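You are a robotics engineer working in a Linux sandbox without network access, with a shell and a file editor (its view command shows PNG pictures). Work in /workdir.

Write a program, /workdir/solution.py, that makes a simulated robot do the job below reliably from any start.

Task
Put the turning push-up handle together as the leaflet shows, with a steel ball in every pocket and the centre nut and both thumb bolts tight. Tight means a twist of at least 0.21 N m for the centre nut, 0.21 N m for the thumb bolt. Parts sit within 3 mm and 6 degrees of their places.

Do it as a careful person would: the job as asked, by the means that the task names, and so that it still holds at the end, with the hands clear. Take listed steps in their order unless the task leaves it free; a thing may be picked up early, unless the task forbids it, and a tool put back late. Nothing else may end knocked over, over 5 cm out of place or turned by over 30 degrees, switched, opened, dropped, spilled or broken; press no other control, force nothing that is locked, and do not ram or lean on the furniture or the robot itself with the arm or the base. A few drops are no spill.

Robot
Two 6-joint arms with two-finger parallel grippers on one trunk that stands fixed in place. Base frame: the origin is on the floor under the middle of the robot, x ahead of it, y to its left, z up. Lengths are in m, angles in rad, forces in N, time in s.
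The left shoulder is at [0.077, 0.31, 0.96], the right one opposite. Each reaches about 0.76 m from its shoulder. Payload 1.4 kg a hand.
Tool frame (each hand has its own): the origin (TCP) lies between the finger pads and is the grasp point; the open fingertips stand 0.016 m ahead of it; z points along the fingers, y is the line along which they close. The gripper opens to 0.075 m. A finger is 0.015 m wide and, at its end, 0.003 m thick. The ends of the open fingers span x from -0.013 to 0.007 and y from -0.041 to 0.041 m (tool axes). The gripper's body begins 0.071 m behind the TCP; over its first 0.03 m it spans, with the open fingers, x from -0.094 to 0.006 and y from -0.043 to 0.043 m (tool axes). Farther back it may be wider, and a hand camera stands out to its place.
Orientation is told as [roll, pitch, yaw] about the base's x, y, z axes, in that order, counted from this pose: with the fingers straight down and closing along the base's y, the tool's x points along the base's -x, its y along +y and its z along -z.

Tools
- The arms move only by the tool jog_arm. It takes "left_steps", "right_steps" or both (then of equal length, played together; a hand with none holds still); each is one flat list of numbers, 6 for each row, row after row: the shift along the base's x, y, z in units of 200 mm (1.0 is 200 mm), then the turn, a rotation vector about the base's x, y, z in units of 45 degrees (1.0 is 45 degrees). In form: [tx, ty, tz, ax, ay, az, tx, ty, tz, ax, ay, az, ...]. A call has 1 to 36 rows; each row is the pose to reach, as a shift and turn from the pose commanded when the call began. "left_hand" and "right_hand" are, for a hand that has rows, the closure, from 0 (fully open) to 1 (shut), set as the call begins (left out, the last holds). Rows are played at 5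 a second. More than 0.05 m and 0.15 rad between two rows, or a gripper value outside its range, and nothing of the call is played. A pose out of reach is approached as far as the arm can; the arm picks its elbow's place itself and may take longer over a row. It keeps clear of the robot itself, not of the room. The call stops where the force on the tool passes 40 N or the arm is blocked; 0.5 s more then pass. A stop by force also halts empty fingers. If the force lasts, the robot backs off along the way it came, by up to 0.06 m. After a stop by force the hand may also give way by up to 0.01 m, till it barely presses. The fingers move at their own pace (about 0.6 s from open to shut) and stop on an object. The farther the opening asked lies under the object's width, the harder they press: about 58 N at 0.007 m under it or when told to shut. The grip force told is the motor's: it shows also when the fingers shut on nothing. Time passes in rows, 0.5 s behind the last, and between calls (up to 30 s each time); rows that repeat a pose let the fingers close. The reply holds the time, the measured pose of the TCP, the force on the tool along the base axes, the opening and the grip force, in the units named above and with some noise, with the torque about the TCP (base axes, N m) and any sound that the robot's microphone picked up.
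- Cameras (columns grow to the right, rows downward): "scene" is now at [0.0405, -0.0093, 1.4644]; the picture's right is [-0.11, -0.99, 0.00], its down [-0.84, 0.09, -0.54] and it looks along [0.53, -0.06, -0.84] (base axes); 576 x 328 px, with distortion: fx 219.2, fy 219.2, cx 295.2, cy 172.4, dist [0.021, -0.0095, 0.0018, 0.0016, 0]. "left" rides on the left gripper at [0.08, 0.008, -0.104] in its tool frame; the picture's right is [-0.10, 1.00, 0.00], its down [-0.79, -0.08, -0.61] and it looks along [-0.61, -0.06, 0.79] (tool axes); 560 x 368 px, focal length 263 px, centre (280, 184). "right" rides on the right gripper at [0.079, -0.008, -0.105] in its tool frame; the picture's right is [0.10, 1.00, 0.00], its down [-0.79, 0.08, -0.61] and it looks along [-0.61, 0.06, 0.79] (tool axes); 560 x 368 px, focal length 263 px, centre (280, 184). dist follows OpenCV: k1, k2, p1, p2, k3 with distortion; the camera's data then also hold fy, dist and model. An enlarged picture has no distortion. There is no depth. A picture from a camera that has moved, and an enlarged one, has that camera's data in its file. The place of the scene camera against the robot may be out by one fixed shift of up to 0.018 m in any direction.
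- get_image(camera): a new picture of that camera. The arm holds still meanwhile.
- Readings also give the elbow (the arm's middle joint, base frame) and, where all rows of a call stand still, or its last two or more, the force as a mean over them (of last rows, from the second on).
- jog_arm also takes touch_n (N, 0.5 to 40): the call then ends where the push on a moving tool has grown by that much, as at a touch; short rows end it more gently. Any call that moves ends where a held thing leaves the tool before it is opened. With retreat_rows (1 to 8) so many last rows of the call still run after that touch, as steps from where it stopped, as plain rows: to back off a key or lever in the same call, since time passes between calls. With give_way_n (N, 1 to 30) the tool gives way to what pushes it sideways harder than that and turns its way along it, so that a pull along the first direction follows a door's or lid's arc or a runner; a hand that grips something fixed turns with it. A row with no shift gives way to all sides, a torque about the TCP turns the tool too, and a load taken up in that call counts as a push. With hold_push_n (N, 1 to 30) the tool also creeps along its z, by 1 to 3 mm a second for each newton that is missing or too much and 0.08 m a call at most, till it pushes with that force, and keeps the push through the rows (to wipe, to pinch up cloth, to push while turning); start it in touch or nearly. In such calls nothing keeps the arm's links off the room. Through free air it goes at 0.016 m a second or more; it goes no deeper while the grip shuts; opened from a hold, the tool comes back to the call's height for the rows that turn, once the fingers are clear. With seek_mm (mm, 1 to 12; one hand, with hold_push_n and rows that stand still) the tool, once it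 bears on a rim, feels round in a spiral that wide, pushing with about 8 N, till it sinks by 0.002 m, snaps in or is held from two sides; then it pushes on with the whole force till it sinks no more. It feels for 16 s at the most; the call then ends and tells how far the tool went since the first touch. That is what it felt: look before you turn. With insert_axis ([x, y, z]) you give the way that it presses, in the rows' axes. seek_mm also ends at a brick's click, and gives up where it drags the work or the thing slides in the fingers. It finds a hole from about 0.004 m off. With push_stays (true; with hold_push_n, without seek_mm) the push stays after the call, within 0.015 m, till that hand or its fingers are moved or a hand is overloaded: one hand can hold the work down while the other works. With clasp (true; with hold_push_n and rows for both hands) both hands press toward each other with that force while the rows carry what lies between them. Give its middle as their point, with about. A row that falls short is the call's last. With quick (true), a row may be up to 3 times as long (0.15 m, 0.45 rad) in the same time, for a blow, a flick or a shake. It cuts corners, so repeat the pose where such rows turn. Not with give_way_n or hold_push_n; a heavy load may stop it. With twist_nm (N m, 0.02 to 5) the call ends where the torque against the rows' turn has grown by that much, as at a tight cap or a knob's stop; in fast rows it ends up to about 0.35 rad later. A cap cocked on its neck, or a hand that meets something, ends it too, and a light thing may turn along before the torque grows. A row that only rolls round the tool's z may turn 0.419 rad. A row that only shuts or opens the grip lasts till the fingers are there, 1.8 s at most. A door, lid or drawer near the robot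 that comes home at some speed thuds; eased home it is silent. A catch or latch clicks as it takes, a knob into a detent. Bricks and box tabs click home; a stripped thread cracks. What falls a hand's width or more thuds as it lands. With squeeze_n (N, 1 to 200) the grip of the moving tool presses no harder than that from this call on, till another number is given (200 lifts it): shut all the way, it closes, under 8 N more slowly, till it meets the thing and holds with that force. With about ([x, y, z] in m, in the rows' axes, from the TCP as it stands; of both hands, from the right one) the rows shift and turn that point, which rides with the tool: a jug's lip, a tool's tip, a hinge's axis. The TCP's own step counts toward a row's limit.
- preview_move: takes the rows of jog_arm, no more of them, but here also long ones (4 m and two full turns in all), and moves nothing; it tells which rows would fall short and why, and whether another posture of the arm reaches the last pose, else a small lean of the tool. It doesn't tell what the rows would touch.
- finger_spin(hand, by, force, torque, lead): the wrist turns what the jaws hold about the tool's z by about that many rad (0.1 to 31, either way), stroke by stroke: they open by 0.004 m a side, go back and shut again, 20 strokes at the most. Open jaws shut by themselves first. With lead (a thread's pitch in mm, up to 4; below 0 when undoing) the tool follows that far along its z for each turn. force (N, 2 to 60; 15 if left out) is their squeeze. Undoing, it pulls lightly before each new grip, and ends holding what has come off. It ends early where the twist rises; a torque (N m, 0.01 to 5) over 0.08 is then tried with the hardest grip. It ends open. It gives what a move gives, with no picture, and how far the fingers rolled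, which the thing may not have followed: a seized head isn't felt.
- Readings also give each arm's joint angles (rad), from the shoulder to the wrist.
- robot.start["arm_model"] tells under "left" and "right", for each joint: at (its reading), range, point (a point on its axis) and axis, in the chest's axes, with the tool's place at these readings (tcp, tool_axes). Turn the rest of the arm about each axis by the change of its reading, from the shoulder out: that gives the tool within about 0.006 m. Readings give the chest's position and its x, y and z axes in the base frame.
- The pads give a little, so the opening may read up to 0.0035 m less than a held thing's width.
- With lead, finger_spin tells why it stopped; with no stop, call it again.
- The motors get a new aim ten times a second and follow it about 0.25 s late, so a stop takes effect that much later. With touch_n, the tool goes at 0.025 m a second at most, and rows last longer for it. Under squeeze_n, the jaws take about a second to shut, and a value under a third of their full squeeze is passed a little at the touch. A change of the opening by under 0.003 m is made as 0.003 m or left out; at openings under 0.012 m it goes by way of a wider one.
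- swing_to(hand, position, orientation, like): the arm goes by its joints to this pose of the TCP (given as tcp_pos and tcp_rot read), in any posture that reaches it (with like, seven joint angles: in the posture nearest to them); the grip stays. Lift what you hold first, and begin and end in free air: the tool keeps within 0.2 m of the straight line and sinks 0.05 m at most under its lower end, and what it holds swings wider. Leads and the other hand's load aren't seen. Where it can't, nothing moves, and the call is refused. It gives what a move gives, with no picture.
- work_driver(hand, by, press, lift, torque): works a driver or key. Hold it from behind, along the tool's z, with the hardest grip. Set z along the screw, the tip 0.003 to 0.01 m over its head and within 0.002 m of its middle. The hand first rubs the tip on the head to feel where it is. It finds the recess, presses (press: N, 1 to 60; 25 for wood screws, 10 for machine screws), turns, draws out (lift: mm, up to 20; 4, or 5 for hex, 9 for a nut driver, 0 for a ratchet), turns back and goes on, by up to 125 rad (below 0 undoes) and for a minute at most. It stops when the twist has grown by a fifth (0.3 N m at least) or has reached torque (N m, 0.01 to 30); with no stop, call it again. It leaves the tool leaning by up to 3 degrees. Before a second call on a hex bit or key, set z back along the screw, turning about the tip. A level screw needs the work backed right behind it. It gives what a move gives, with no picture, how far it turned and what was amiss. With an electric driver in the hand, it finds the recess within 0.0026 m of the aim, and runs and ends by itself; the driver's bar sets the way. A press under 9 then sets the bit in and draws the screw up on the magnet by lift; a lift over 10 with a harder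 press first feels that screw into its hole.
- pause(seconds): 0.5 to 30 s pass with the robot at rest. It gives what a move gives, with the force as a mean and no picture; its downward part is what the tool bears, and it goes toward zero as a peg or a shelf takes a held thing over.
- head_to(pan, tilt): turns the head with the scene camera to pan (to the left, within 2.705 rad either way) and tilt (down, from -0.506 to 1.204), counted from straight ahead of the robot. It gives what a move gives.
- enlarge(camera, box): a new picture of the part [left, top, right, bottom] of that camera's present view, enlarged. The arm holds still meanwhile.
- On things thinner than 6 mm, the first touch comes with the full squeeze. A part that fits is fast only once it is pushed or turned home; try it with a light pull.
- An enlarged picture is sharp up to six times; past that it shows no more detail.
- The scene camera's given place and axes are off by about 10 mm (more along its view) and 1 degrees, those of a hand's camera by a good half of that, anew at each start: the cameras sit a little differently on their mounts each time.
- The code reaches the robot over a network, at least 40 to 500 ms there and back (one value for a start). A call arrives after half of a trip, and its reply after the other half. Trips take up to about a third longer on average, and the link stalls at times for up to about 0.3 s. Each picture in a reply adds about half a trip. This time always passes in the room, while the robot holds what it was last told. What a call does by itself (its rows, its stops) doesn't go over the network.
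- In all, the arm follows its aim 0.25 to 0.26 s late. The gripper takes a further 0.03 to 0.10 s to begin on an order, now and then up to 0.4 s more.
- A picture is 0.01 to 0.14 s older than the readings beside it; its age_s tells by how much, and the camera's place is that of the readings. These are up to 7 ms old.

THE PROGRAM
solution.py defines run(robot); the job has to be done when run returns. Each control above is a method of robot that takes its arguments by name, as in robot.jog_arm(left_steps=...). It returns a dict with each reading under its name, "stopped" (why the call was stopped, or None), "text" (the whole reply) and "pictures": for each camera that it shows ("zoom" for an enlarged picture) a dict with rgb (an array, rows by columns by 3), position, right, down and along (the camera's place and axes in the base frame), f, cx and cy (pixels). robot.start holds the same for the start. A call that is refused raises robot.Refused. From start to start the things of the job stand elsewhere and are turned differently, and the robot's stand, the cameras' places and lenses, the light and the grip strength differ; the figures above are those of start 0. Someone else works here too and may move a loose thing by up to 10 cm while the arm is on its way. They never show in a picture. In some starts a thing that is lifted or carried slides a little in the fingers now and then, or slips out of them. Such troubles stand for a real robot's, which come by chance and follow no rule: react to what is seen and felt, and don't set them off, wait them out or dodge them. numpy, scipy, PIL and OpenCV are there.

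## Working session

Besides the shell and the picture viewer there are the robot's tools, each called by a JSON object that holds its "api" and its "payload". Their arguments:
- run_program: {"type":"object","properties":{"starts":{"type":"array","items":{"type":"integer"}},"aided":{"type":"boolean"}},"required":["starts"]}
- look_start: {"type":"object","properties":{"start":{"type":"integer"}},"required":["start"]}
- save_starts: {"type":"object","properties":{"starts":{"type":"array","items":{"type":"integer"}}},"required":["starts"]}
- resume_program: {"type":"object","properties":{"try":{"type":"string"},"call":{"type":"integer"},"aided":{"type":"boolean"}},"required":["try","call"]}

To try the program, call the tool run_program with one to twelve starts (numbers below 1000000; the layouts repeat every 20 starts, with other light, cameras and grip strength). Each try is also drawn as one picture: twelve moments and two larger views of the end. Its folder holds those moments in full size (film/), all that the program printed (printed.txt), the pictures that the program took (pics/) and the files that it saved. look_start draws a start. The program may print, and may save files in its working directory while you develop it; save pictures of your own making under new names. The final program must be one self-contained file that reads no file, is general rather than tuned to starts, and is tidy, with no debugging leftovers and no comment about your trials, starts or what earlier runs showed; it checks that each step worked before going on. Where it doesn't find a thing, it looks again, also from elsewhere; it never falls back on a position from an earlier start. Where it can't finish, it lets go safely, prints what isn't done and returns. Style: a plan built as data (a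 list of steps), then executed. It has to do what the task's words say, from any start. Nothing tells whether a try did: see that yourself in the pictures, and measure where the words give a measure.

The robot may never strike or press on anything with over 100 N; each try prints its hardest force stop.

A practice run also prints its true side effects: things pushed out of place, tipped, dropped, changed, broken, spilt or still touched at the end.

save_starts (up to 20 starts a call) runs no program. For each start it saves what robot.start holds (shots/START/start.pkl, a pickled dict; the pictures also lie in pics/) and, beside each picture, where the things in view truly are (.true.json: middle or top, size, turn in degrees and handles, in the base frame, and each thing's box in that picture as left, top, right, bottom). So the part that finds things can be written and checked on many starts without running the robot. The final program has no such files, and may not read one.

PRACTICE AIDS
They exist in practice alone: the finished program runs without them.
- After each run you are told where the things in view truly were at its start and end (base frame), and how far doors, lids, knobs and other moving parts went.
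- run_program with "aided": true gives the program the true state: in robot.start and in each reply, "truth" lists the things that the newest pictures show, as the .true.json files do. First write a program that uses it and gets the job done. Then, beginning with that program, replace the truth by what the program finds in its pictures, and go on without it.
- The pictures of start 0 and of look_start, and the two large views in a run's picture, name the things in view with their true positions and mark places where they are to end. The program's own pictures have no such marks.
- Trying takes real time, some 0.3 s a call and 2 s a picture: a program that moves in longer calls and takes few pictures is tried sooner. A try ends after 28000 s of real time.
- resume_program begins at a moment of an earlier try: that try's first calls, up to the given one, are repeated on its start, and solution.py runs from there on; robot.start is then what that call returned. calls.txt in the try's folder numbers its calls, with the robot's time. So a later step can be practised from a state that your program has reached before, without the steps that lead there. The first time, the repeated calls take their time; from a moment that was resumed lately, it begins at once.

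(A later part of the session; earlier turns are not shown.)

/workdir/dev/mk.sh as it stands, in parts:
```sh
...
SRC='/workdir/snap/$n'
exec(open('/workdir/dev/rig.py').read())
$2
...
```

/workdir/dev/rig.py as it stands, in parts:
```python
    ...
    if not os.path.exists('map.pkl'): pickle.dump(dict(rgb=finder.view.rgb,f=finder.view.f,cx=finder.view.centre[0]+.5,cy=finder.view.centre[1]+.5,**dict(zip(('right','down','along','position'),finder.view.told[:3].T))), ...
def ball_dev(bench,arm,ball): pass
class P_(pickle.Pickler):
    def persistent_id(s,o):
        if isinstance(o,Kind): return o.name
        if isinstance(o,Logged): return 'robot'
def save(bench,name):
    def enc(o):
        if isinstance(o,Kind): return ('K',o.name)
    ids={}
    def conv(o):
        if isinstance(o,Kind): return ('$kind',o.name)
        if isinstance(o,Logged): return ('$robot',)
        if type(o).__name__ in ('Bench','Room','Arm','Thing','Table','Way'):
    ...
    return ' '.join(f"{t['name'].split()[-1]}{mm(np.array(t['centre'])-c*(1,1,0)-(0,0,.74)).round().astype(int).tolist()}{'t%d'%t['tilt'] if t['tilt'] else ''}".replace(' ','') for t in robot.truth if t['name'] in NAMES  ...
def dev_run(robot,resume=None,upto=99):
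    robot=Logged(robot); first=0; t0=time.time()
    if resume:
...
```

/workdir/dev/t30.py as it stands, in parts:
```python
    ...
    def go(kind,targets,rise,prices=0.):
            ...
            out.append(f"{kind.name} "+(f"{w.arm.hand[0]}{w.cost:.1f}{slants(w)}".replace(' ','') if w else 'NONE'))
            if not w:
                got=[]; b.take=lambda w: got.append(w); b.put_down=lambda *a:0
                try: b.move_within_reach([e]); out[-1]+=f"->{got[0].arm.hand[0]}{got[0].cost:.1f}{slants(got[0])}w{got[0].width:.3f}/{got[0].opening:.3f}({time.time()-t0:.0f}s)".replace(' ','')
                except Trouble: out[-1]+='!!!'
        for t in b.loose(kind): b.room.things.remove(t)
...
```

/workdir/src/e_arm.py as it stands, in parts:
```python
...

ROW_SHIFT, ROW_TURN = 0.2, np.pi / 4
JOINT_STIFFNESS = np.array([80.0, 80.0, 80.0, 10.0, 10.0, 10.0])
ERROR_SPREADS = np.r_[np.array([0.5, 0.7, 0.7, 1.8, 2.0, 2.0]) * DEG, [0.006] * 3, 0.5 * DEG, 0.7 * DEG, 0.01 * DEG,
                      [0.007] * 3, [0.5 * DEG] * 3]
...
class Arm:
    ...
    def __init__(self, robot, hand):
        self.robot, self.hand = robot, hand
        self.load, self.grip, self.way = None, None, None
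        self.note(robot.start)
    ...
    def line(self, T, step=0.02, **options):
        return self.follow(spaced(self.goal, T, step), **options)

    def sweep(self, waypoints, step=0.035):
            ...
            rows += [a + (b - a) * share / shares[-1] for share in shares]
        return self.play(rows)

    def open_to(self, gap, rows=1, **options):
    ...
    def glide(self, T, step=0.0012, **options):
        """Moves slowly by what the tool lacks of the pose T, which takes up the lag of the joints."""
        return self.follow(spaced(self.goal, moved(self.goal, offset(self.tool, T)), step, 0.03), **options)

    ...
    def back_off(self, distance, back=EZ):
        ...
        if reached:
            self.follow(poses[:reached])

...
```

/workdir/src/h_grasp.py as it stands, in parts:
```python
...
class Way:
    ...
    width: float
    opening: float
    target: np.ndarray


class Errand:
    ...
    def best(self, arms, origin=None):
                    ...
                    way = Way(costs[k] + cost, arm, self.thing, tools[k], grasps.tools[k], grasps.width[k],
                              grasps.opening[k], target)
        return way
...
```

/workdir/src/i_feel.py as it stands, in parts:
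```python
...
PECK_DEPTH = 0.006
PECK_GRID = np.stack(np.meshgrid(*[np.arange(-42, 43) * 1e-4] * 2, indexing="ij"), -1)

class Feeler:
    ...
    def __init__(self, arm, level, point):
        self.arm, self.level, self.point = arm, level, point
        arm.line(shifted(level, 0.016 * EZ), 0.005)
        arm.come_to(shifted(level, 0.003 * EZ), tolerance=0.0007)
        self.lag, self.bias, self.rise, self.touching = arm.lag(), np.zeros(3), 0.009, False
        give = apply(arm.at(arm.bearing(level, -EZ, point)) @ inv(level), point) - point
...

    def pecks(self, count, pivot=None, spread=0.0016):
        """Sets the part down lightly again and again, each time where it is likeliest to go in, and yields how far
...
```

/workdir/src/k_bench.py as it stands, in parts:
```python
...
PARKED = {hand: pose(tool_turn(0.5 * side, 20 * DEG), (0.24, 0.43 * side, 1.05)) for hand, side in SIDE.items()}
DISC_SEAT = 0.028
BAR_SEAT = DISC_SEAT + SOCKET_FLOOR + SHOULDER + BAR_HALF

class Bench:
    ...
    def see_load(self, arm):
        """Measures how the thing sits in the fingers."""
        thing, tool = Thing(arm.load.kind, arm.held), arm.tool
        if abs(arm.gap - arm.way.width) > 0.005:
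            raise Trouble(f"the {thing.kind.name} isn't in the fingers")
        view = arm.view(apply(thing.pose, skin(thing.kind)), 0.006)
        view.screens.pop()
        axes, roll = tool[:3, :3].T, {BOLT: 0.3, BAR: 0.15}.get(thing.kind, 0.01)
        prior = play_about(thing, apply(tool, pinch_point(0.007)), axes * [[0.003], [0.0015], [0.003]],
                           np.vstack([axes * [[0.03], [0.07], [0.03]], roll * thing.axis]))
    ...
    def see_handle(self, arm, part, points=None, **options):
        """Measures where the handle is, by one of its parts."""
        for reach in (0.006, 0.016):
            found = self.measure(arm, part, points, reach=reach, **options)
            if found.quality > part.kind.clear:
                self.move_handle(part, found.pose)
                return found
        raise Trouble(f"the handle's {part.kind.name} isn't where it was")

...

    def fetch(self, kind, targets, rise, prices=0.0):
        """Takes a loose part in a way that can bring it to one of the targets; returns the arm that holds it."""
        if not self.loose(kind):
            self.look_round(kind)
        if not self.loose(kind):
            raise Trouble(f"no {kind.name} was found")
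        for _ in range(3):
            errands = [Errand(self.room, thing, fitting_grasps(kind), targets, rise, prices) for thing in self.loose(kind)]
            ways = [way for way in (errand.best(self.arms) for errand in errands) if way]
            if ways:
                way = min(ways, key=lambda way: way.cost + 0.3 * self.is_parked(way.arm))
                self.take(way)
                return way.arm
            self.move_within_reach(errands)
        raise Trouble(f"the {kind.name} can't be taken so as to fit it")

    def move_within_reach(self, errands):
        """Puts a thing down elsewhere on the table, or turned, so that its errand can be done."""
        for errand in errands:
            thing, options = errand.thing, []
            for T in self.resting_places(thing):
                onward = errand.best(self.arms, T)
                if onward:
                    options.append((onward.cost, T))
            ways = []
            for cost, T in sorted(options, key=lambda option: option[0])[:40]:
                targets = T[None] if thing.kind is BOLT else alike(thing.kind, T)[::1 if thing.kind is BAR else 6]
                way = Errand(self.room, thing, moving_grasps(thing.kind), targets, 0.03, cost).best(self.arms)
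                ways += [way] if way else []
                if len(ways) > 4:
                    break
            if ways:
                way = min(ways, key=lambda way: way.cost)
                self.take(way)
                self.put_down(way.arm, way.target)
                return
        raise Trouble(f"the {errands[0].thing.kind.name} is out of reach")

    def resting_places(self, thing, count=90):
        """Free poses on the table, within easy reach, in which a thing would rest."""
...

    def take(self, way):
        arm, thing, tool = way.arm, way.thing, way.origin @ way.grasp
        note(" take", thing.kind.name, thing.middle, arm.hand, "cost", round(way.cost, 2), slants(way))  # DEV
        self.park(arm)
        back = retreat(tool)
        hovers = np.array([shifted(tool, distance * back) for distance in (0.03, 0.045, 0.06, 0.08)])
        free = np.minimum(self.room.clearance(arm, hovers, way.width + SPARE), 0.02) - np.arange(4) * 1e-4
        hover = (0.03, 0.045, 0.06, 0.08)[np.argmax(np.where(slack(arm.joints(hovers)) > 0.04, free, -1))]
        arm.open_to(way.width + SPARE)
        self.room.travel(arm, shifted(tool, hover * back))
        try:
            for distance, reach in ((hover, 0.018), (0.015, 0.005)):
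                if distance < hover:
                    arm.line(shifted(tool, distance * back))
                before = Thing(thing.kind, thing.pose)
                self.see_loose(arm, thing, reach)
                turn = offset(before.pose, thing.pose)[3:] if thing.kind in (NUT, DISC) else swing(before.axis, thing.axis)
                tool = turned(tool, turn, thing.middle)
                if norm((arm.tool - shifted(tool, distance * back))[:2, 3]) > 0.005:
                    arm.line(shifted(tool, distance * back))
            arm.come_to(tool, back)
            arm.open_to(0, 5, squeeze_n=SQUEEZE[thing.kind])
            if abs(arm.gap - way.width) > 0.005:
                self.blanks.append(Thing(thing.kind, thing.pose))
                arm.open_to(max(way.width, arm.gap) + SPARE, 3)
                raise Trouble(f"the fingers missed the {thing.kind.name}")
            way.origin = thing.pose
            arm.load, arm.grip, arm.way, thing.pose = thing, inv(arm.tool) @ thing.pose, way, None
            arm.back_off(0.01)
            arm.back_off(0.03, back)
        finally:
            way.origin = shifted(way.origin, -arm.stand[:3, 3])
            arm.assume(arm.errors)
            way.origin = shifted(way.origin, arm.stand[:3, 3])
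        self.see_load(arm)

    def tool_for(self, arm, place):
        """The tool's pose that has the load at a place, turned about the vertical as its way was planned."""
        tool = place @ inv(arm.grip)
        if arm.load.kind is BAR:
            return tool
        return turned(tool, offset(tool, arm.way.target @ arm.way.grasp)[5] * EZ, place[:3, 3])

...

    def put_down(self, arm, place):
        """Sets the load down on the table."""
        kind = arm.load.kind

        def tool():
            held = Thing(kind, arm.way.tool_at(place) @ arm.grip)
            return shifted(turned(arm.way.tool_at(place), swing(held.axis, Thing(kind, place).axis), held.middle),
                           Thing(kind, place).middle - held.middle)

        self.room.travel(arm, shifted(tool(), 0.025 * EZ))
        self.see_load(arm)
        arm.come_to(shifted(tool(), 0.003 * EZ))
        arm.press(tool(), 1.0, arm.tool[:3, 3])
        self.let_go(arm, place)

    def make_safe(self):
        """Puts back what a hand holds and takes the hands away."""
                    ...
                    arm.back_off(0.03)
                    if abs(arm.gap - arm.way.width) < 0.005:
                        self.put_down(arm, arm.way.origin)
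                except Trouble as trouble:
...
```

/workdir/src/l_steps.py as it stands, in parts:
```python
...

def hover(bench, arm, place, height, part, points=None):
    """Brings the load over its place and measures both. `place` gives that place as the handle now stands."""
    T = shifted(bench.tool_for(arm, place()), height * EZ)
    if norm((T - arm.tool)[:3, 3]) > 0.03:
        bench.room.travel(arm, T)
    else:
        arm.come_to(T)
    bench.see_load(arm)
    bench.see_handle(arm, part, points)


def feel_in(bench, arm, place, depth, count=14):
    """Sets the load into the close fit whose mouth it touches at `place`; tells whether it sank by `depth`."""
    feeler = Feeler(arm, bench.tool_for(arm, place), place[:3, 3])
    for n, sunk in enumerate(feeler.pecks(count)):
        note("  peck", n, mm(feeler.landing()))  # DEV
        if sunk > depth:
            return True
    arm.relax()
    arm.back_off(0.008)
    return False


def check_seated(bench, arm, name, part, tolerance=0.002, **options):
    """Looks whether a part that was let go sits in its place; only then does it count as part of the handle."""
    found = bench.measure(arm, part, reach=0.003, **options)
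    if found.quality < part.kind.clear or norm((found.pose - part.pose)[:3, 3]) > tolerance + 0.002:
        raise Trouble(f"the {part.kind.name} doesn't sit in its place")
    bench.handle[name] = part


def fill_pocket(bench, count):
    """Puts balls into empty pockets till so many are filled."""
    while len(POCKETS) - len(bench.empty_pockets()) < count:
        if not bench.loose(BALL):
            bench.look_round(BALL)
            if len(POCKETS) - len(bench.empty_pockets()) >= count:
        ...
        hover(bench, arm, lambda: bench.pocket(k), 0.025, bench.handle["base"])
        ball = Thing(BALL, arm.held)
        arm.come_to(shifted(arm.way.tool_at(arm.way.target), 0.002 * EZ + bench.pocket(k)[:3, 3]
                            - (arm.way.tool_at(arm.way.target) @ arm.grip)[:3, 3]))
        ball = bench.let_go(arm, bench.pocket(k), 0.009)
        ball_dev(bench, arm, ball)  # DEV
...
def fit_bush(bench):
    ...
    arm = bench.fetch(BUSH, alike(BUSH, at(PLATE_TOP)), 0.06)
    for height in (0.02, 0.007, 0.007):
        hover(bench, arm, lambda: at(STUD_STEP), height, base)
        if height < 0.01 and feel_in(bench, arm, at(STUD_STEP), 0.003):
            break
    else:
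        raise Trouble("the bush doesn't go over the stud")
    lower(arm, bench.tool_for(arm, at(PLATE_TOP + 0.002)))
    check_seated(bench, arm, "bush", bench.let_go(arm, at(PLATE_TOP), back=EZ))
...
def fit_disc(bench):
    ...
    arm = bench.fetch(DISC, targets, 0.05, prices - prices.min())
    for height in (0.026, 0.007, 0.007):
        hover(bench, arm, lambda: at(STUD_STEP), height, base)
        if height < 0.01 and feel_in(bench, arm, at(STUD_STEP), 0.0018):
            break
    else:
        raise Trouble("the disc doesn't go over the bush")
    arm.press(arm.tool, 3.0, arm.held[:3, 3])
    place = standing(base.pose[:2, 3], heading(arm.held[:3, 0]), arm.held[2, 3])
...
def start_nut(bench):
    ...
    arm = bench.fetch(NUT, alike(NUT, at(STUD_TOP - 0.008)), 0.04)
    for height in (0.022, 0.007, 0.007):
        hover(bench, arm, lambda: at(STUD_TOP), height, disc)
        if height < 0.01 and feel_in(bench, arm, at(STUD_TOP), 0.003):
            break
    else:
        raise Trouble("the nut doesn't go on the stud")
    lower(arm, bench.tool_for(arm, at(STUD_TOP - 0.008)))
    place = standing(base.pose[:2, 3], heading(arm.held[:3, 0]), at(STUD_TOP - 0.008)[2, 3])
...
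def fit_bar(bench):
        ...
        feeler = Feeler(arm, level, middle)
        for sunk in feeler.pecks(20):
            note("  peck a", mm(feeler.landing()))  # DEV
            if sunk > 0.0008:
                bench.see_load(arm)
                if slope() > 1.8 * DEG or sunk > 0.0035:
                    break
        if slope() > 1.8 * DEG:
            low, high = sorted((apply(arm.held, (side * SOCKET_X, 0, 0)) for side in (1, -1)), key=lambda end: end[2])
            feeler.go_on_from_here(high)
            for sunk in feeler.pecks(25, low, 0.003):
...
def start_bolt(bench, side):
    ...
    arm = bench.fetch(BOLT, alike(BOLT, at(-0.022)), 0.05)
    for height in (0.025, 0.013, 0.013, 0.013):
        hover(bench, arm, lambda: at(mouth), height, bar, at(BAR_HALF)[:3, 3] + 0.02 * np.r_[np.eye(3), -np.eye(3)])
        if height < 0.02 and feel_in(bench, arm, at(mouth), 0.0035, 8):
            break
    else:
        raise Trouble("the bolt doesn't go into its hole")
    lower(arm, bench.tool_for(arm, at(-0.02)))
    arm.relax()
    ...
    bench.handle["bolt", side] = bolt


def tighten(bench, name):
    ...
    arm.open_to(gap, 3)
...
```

```bash
cd /workdir; python - <<'E'
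def edit(p,*pairs):
    s=open(p).read()
    for a,b in pairs:
        assert s.count(a)==1,(p,a,s.count(a)); s=s.replace(a,b)
    open(p,'w').write(s)
def between(p,a,b,new):
    s=open(p).read(); i=s.index(a); j=s.index(b,i) if b else len(s); open(p,'w').write(s[:i]+new+s[j:])
open('dev/ed.py','w').write('''def edit(p,*pairs):
    p='/workdir/'+p; s=open(p).read()
    for a,b in pairs:
        assert s.count(a)==1,(p,a,s.count(a)); s=s.replace(a,b)
    open(p,'w').write(s)
def between(p,a,b,new):
    p='/workdir/'+p; s=open(p).read(); i=s.index(a); j=s.index(b,i) if b else len(s); open(p,'w').write(s[:i]+new+s[j:])
''')
edit('src/e_arm.py',
 ("        return self.follow(spaced(self.goal, T, step), **options)","        return self.follow(spaced(self.goal, T, step) + [T] * SETTLE, **options)"),
 ("        return self.play(rows)\n","        return self.play(rows + rows[-1:] * SETTLE)\n"),
 ("ROW_SHIFT, ROW_TURN = 0.2, np.pi / 4\n","ROW_SHIFT, ROW_TURN = 0.2, np.pi / 4\nSETTLE = 4      # rows that stand still, for the soft joints to catch up\n"),
 ("        return self.follow(spaced(self.goal, moved(self.goal, offset(self.tool, T)), step, 0.03), **options)",
  "        poses = spaced(self.goal, moved(self.goal, offset(self.tool, T)), step, 0.03)\n        return self.follow(poses + poses[-1:], **options)"),
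 ("            self.follow(poses[:reached])","            self.follow(poses[:reached] + [poses[reached - 1]] * SETTLE)"),
 ("self.load, self.grip, self.way = None, None, None","self.load, self.grip, self.way, self.origin = None, None, None, None"))
edit('src/h_grasp.py',("    opening: float\n    target","    opening: float\n    skew: float\n    target"),("grasps.opening[k], target)","grasps.opening[k], grasps.skew[k], target)"))
between('src/i_feel.py','    def pecks','', '''    def likeliest(self, spread):
        """Where the fit is likeliest to be, after the misses so far."""
        odds = (1 + (PECK_GRID ** 2).sum(-1) / spread ** 2) ** -2.5
        for age, miss in enumerate(self.misses[::-1]):
            odds *= 1 - 0.75 * 0.97 ** age * np.exp(-(((PECK_GRID - miss[:2]) ** 2).sum(-1) / 0.00055 ** 2) ** 2)
        return np.r_[PECK_GRID.reshape(-1, 2)[ndimage.gaussian_filter(odds, 4).argmax()], 0]

    def pecks(self, count, pivot=None, spread=0.0016):
        """Sets the part down lightly again and again, each time where it is likeliest to go in, and yields how far
        it sank. With a pivot, the part is swung about that."""
        arm, self.misses = self.arm, []
        aside = 0.003 * unit(np.cross(EZ, shoulder(arm.hand) - self.point))
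        for _ in range(count):
            wanted = self.likeliest(spread)
            if self.touching:
                start, top = arm.tool[2, 3], wanted + self.rise * EZ
                arm.play([self.aim(wanted, 0, pivot)] + [self.aim(top + aside)] * 2 + [self.aim(top, 0, pivot)])
                self.rise = np.clip(self.rise + 0.5 * (0.0028 - arm.tool[2, 3] + start), 0.003, 0.018)
            arm.play([self.aim(wanted + height * EZ, 0, pivot) for height in (0.003, 0.0015, 0)]
                     + [self.aim(wanted, share * PECK_DEPTH * self.stiffness, pivot) for share in (0.3, 0.6, 1, 1)])
            self.touching, landed = True, self.landing()
            self.bias[:2] = np.clip(self.bias + 0.4 * (wanted - landed), -0.004, 0.004)[:2]
            self.misses.append(landed)
            yield -landed[2]

    def push_on(self, depth):
        """Lets the part sink farther by so much, if it will."""
        self.arm.follow(spaced(self.arm.goal, shifted(self.arm.goal, -depth * EZ), 0.0015))

    def expect(self, level, point):
        """Takes another pose for the touch."""
        before = self.landing()
        self.level, self.point = level, point
        self.misses = [miss + self.landing() - before for miss in self.misses]
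''')
edit('src/i_feel.py',("np.arange(-42, 43)","np.arange(-48, 49)"),("self.lag, self.bias, self.rise, self.touching = arm.lag(), np.zeros(3), 0.009, False","self.lag, self.bias, self.rise, self.touching, self.misses = arm.lag(), np.zeros(3), 0.009, False, []"))
between('src/k_bench.py','    def fetch','    def resting_places','''    def fetch(self, kind, targets, rise, prices=0.0):
        """Takes a loose part in a way that can bring it to one of the targets; returns the arm that holds it."""
        if not self.loose(kind):
            self.look_round(kind)
        if not self.loose(kind):
            raise Trouble(f"no {kind.name} was found")
        for attempt in range(3):
            errands = [Errand(self.room, thing, fitting_grasps(kind), targets, rise, prices) for thing in self.loose(kind)]
            way = min(filter(None, (errand.best(self.arms) for errand in errands)), default=None,
                      key=lambda way: way.cost + 0.3 * self.is_parked(way.arm))
            if not way or way.cost > AWKWARD and not attempt:
                detour = self.detour(errands, way.cost - 1 if way else np.inf)
                if detour:
                    self.take(detour)
                    self.put_down(detour.arm, detour.target)
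                    continue
            if way:
                self.take(way)
                return way.arm
            break
        raise Trouble(f"the {kind.name} can't be taken so as to fit it")

    def detour(self, errands, limit):
        """A way to put a thing down elsewhere on the table, or turned, so that its errand costs less than the limit."""
        for errand in errands:
            thing, ways = errand.thing, []
            options = [(errand.best(self.arms, T), T) for T in self.resting_places(thing)]
            options = [(onward.cost, T) for onward, T in options if onward and onward.cost < limit]
            for cost, T in sorted(options, key=lambda option: option[0])[:40]:
                targets = T[None] if thing.kind is BOLT else alike(thing.kind, T)[::1 if thing.kind is BAR else 6]
                ways += filter(None, [Errand(self.room, thing, moving_grasps(thing.kind), targets, 0.03, cost).best(self.arms)])
                if len(ways) > 4:
                    break
            if ways:
                return min(ways, key=lambda way: way.cost)
        return None

''')
between('src/k_bench.py','    def take','    def tool_for','''    def take(self, way):
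        arm, thing = way.arm, way.thing
        note(" take", thing.kind.name, thing.middle, arm.hand, "cost", round(way.cost, 2), slants(way), mm([way.width, way.opening]), round(way.skew / DEG))  # DEV
        self.park(arm)
        try:
            self.reach_for(way)
            arm.open_to(0, 5, squeeze_n=SQUEEZE[thing.kind])
            arm.grip = inv(arm.tool) @ turned(thing.pose, way.skew * EZ, apply(arm.tool, 0.012 * EZ))
        finally:
            arm.assume(arm.errors)
        if not way.fits(arm.gap):
            self.blanks.append(Thing(thing.kind, thing.pose))
            arm.open_to(max(way.opening, arm.gap + 0.01), 3)
            raise Trouble(f"the fingers missed the {thing.kind.name}")
        arm.load, arm.way, arm.origin, thing.pose = thing, way, arm.held, None
        arm.back_off(0.01)
        arm.back_off(0.03, retreat(arm.tool))

    def reach_for(self, way):
        """Brings the open fingers round a thing, looking at it twice on the way."""
        arm, thing, tool, back = way.arm, way.thing, way.tool, retreat(way.tool)
        distances = np.array([0.03, 0.045, 0.06, 0.08])
        hovers = np.array([shifted(tool, distance * back) for distance in distances])
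        free = np.minimum(self.room.clearance(arm, hovers, way.opening), 0.02) - 0.01 * distances
        first = distances[np.argmax(np.where(slack(arm.joints(hovers)) > 0.04, free, -1))]
        arm.open_to(way.opening)
        self.room.travel(arm, shifted(tool, first * back))
        for distance, reach in ((first, 0.018), (0.015, 0.005)):
            if distance < first:
                arm.line(shifted(tool, distance * back))
            before = Thing(thing.kind, thing.pose)
            self.see_loose(arm, thing, reach)
            turn = offset(before.pose, thing.pose)[3:] if thing.kind in (NUT, DISC) else swing(before.axis, thing.axis)
            tool = turned(tool, turn, thing.middle)
            if norm((arm.tool - shifted(tool, distance * back))[:2, 3]) > 0.005:
                arm.line(shifted(tool, distance * back))
        arm.come_to(tool, back)

''')
between('src/k_bench.py','    def put_down','    def make_safe','''    def put_down(self, arm, place):
        """Sets the load down on the table."""
        kind, tool = arm.load.kind, place @ inv(arm.grip) if place is arm.origin else place @ arm.way.grasp
        self.room.travel(arm, shifted(tool, 0.025 * EZ))
        try:
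            self.see_load(arm)
        except Trouble:
            if not arm.way.fits(arm.gap):
                raise
        held, resting_thing = Thing(kind, tool @ arm.grip), Thing(kind, place)
        tool = shifted(turned(tool, swing(held.axis, resting_thing.axis), held.middle), resting_thing.middle - held.middle)
        arm.come_to(shifted(tool, 0.003 * EZ))
        arm.press(tool, 1.0, arm.tool[:3, 3])
        self.let_go(arm, place)

''')
edit('src/k_bench.py',
 ("if abs(arm.gap - arm.way.width) > 0.005:\n            raise Trouble(f\"the {thing.kind.name} isn't in","if not arm.way.fits(arm.gap):\n            raise Trouble(f\"the {thing.kind.name} isn't in"),
 ("if abs(arm.gap - arm.way.width) < 0.005:\n                        self.put_down(arm, arm.way.origin)","if arm.way.fits(arm.gap):\n                        self.put_down(arm, arm.origin)"),
 ("DISC_SEAT = 0.028\n","AWKWARD = 3.5     # the cost of a way above which a thing is rather put down and taken anew\nDISC_SEAT = 0.028\n"),
 ('''        thing, tool = Thing(arm.load.kind, arm.held), arm.tool
        if not''','''        thing = Thing(arm.load.kind, arm.held)
        if not'''),
 ("        view.screens.pop()\n","        view.screens.pop()\n        thing.pose, tool = arm.held, arm.tool\n"),
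 ('''        for reach in (0.006, 0.016):
            found = self.measure(arm, part, points, reach=reach, **options)
            if found.quality > part.kind.clear:
                self.move_handle(part, found.pose)
                return found
        raise''','''        found = self.measure(arm, part, points, **options)
        if found.quality < part.kind.clear + 0.25:
            wider = dict(turn=0.05, turns=(0, -0.1, 0.1, -0.2, 0.2)) | options
            found = max(found, self.measure(arm, part, points, reach=0.016, **wider), key=lambda other: other.quality)
        if found.quality > part.kind.clear:
            self.move_handle(part, found.pose)
            return found
        raise'''))
edit('src/h_grasp.py',("    skew: float\n    target: np.ndarray\n","""    skew: float
    target: np.ndarray

    def fits(self, gap):
        \"\"\"Whether fingers that have shut to this gap hold the thing.\"\"\"
        return -min(0.005, 0.6 * self.width) < gap - self.width < 0.005 + 0.02 * abs(self.skew)
"""))
between('src/l_steps.py','def hover','def check_seated','''def hover(bench, arm, place, height, part, points=None):
    """Brings the load over its place and measures both. `place` gives that place as the handle now stands."""
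    bench.see_load(arm)
    bench.room.travel(arm, shifted(bench.tool_for(arm, place()), height * EZ))
    bench.see_load(arm)
    bench.see_handle(arm, part, points)
    look_dev(bench, arm, part, place())  # DEV


def feel_in(bench, arm, place, travel, part, points=None):
    """Sets the load into a close fit, whose mouth it touches at `place` and in which it can sink by `travel`.
    A picture leaves the distance along its line of sight in doubt; one taken in touch with the mouth settles that."""
    feeler, touch = Feeler(arm, bench.tool_for(arm, place()), place()[:3, 3]), None
    for count, sunk in enumerate(feeler.pecks(70)):
        note("  peck", count, mm(feeler.landing()))  # DEV
        if count % 7 and abs(sunk) < 0.0014:
            continue
        if sunk > 0.002 and travel > 0.006:
            feeler.push_on(0.006)
        bench.see_load(arm)
        bench.see_handle(arm, part, points)
        look_dev(bench, arm, part, place())  # DEV
        height = (arm.held - place())[2, 3]
        if height < (-0.005 if touch is None else touch - min(0.55 * travel, 0.004)):
            return
        if height > 0.006:
            break
        sight, touch = unit(place()[:3, 3] - (arm.tool @ arm.mount)[:3, 3]), height
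        mouth = shifted(place(), sight * height * sight[2] / (sight[2] ** 2 + 0.05))
        mouth[2, 3] = arm.held[2, 3]
        feeler.expect(bench.tool_for(arm, mouth), mouth[:3, 3])
    arm.relax()
    raise Trouble(f"the {arm.load.kind.name} doesn't go in")


''')
edit('src/l_steps.py',
 ('''        ball = Thing(BALL, arm.held)
        arm.come_to(shifted(arm.way.tool_at(arm.way.target), 0.002 * EZ + bench.pocket(k)[:3, 3]
                            - (arm.way.tool_at(arm.way.target) @ arm.grip)[:3, 3]))
''','''        tool = arm.way.target @ arm.way.grasp
        arm.come_to(shifted(tool, 0.002 * EZ + (bench.pocket(k) - tool @ arm.grip)[:3, 3]))
'''),
 ('''    for height in (0.02, 0.007, 0.007):
        hover(bench, arm, lambda: at(STUD_STEP), height, base)
        if height < 0.01 and feel_in(bench, arm, at(STUD_STEP), 0.003):
            break
    else:
        raise Trouble("the bush doesn't go over the stud")
''','''    hover(bench, arm, lambda: at(STUD_TOP), 0.018, base)
    feel_in(bench, arm, lambda: at(STUD_STEP), STUD_STEP - PLATE_TOP, base)
'''),
 ('''    for height in (0.026, 0.007, 0.007):
        hover(bench, arm, lambda: at(STUD_STEP), height, base)
        if height < 0.01 and feel_in(bench, arm, at(STUD_STEP), 0.0018):
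            break
    else:
        raise Trouble("the disc doesn't go over the bush")
''','''    hover(bench, arm, lambda: at(STUD_TOP), 0.016, base)
    feel_in(bench, arm, lambda: at(STUD_STEP), 0.003, base)
'''),
 ('''    for height in (0.022, 0.007, 0.007):
        hover(bench, arm, lambda: at(STUD_TOP), height, disc)
        if height < 0.01 and feel_in(bench, arm, at(STUD_TOP), 0.003):
            break
    else:
        raise Trouble("the nut doesn't go on the stud")
''','''    hover(bench, arm, lambda: at(STUD_TOP), 0.022, disc)
    feel_in(bench, arm, lambda: at(STUD_TOP), 0.008, disc)
'''),
 ('''    for height in (0.025, 0.013, 0.013, 0.013):
        hover(bench, arm, lambda: at(mouth), height, bar, at(BAR_HALF)[:3, 3] + 0.02 * np.r_[np.eye(3), -np.eye(3)])
        if height < 0.02 and feel_in(bench, arm, at(mouth), 0.0035, 8):
            break
    else:
        raise Trouble("the bolt doesn't go into its hole")
''','''    hover(bench, arm, lambda: at(BAR_HALF), 0.02, bar)
    feel_in(bench, arm, lambda: at(mouth), 0.02, bar)
'''),
 ('''        for sunk in feeler.pecks(20):
            note("  peck a", mm(feeler.landing()))  # DEV
            if sunk > 0.0008:
                bench.see_load(arm)
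                if slope() > 1.8 * DEG or sunk > 0.0035:
                    break
''','''        for sunk in feeler.pecks(24):
            note("  peck a", mm(feeler.landing()))  # DEV
            if abs(sunk) > 0.0008:
                bench.see_load(arm)
                if slope() > 1.8 * DEG or sunk > 0.0035:
                    break
                feeler.expect(shifted(feeler.level, -sunk * EZ), middle)
'''),
 ("feeler.go_on_from_here(high)","feeler.expect(shifted(feeler.level, feeler.landing()), high)"),
 ('''    bench.handle["bolt", side] = bolt
''','''    check_seated(bench, arm, ("bolt", side), bolt, turn=0.5, turns=(0, 0.35, 0.7),
                 points=apply(bolt.pose, BOLT_LENGTH * EZ) + 0.018 * np.r_[np.eye(3), -np.eye(3)])
'''),
 ("twist_nm=0.15","twist_nm=0.18"),
 ("if np.mean(twists[-3:]) > TIGHT or k > 11","if np.mean(twists[-3:]) > TIGHT or k > 7 and np.mean(twists[-3:]) < 0.04 or k > 11"),
 ('''    arm.open_to(gap, 3)
    arm.back_off(0.03)

''','''    arm.open_to(gap, 3)
    arm.back_off(0.03)
    bench.see_handle(arm, bench.handle["disc" if knob.kind is NUT else "bar"])

'''))
edit('dev/rig.py',("def ball_dev(bench,arm,ball): pass\n",'''def ball_dev(bench,arm,ball):
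    e=[k for k in bench.empty_pockets() if norm((bench.pocket(k)-ball.pose)[:3,3])>.01]
    if e: print('  EMPTY',end=''); bench.measure(arm,Thing(BALL,bench.pocket(e[0])),reach=.003)
MID={'base':.027,'ball':0,'bush':.013,'disc':.013,'nut':.0083,'upright':.0305,'bar':0,'bolt':.0455}
def look_dev(bench,arm,part,place):
    if not bench.robot.truth: return
    def err(kind,T):
        p=apply(T,MID[kind.name]*EZ); c=[np.array(t['centre']) for t in bench.robot.truth if NAMES.get(t['name']) is kind]
        return min((p-x for x in c),key=norm) if c else np.full(3,np.nan)
    e=err(arm.load.kind,arm.held)-err(part.kind,part.pose); d=unit(place[:3,3]-(arm.tool@arm.mount)[:3,3]); h=unit(d*(1,1,0))
    print('  LOOK',arm.load.kind.name,'at',mm((arm.held-place)[:3,3]),'err fwd/side/up',mm([e@h,e@np.cross(EZ,h),e[2]]),'sight',round(np.degrees(np.arccos(-d[2]))),'tilt',round(tilt(arm.held)/DEG,1))
'''))
edit('dev/t30.py',("""            if not w:
                got=[]; b.take=lambda w: got.append(w); b.put_down=lambda *a:0
                try: b.move_within_reach([e]); out""","""            if not w or w.cost>AWKWARD:
                got=[b.detour([e],w.cost-1 if w else np.inf)]
                try: out"""),("except Trouble: out","except AttributeError: out"))
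edit('src/k_bench.py',('''        tool = place @ inv(arm.grip)
        if arm.load.kind is BAR:
            return tool
''','''        tool = place @ inv(arm.grip)
        if arm.load.kind is BAR:
            return tool
'''))
E
grep -n "tool_at\|\.origin" src/*.py; python dev/t30.py 4 8 | grep -v survey | sed 's/.*, bar/bar/'; dev/mk.sh 'upto=99'
```

```text
src/e_arm.py:22:        self.load, self.grip, self.way, self.origin = None, None, None, None
src/k_bench.py:230:        arm.load, arm.way, arm.origin, thing.pose = thing, way, arm.held, None
src/k_bench.py:271:        kind, tool = arm.load.kind, place @ inv(arm.grip) if place is arm.origin else place @ arm.way.grasp
src/k_bench.py:293:                        self.put_down(arm, arm.origin)
bar r5.5[40,60]->l3.8[45,46]w0.033/0.043(9s), bolt NONE->r2.8[14,16]w0.006/0.020(6s), bolt NONE->r2.4[9,8]w0.016/0.030(4s), screw l1.5p12s60, screw r0.8p12s60
bar r4.1[41,54]->r7.3[41,44]w0.033/0.053(5s), bolt NONE->r2.7[13,13]w0.006/0.020(6s), bolt NONE->r4.7[52,50]w0.016/0.030(2s), screw l1.1p20s60, screw l1.7p20s60
```

```bash
cd /workdir; python - <<'E'
exec(open('dev/ed.py').read())
edit('src/i_feel.py',('''        arm.line(shifted(level, 0.016 * EZ), 0.005)
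        arm.come_to(shifted(level, 0.003 * EZ), tolerance=0.0007)
''','''        if (arm.tool - level)[2, 3] < 0.016:
            arm.line(shifted(level, 0.018 * EZ), 0.005)
        arm.come_to(shifted(level, 0.003 * EZ), stops=(0.018, 0.008, 0.003, 0.0), tolerance=0.0007)
'''))
edit('dev/rig.py',("def dev_run(robot,resume=None,upto=99):\n","""def dev_run(robot,**k):
    out=sys.stdout; sys.stdout=open('log.txt','w',buffering=1)
    try: dev_run_(robot,**k)
    finally: sys.stdout=out; L=open('log.txt').read().split('\\n'); print([l[:70] for l in L if l[:1] not in ' S'][-4:])
def dev_run_(robot,resume=None,upto=99):
"""))
E
dev/mk.sh 'upto=99'
```

```text
(no output)
```

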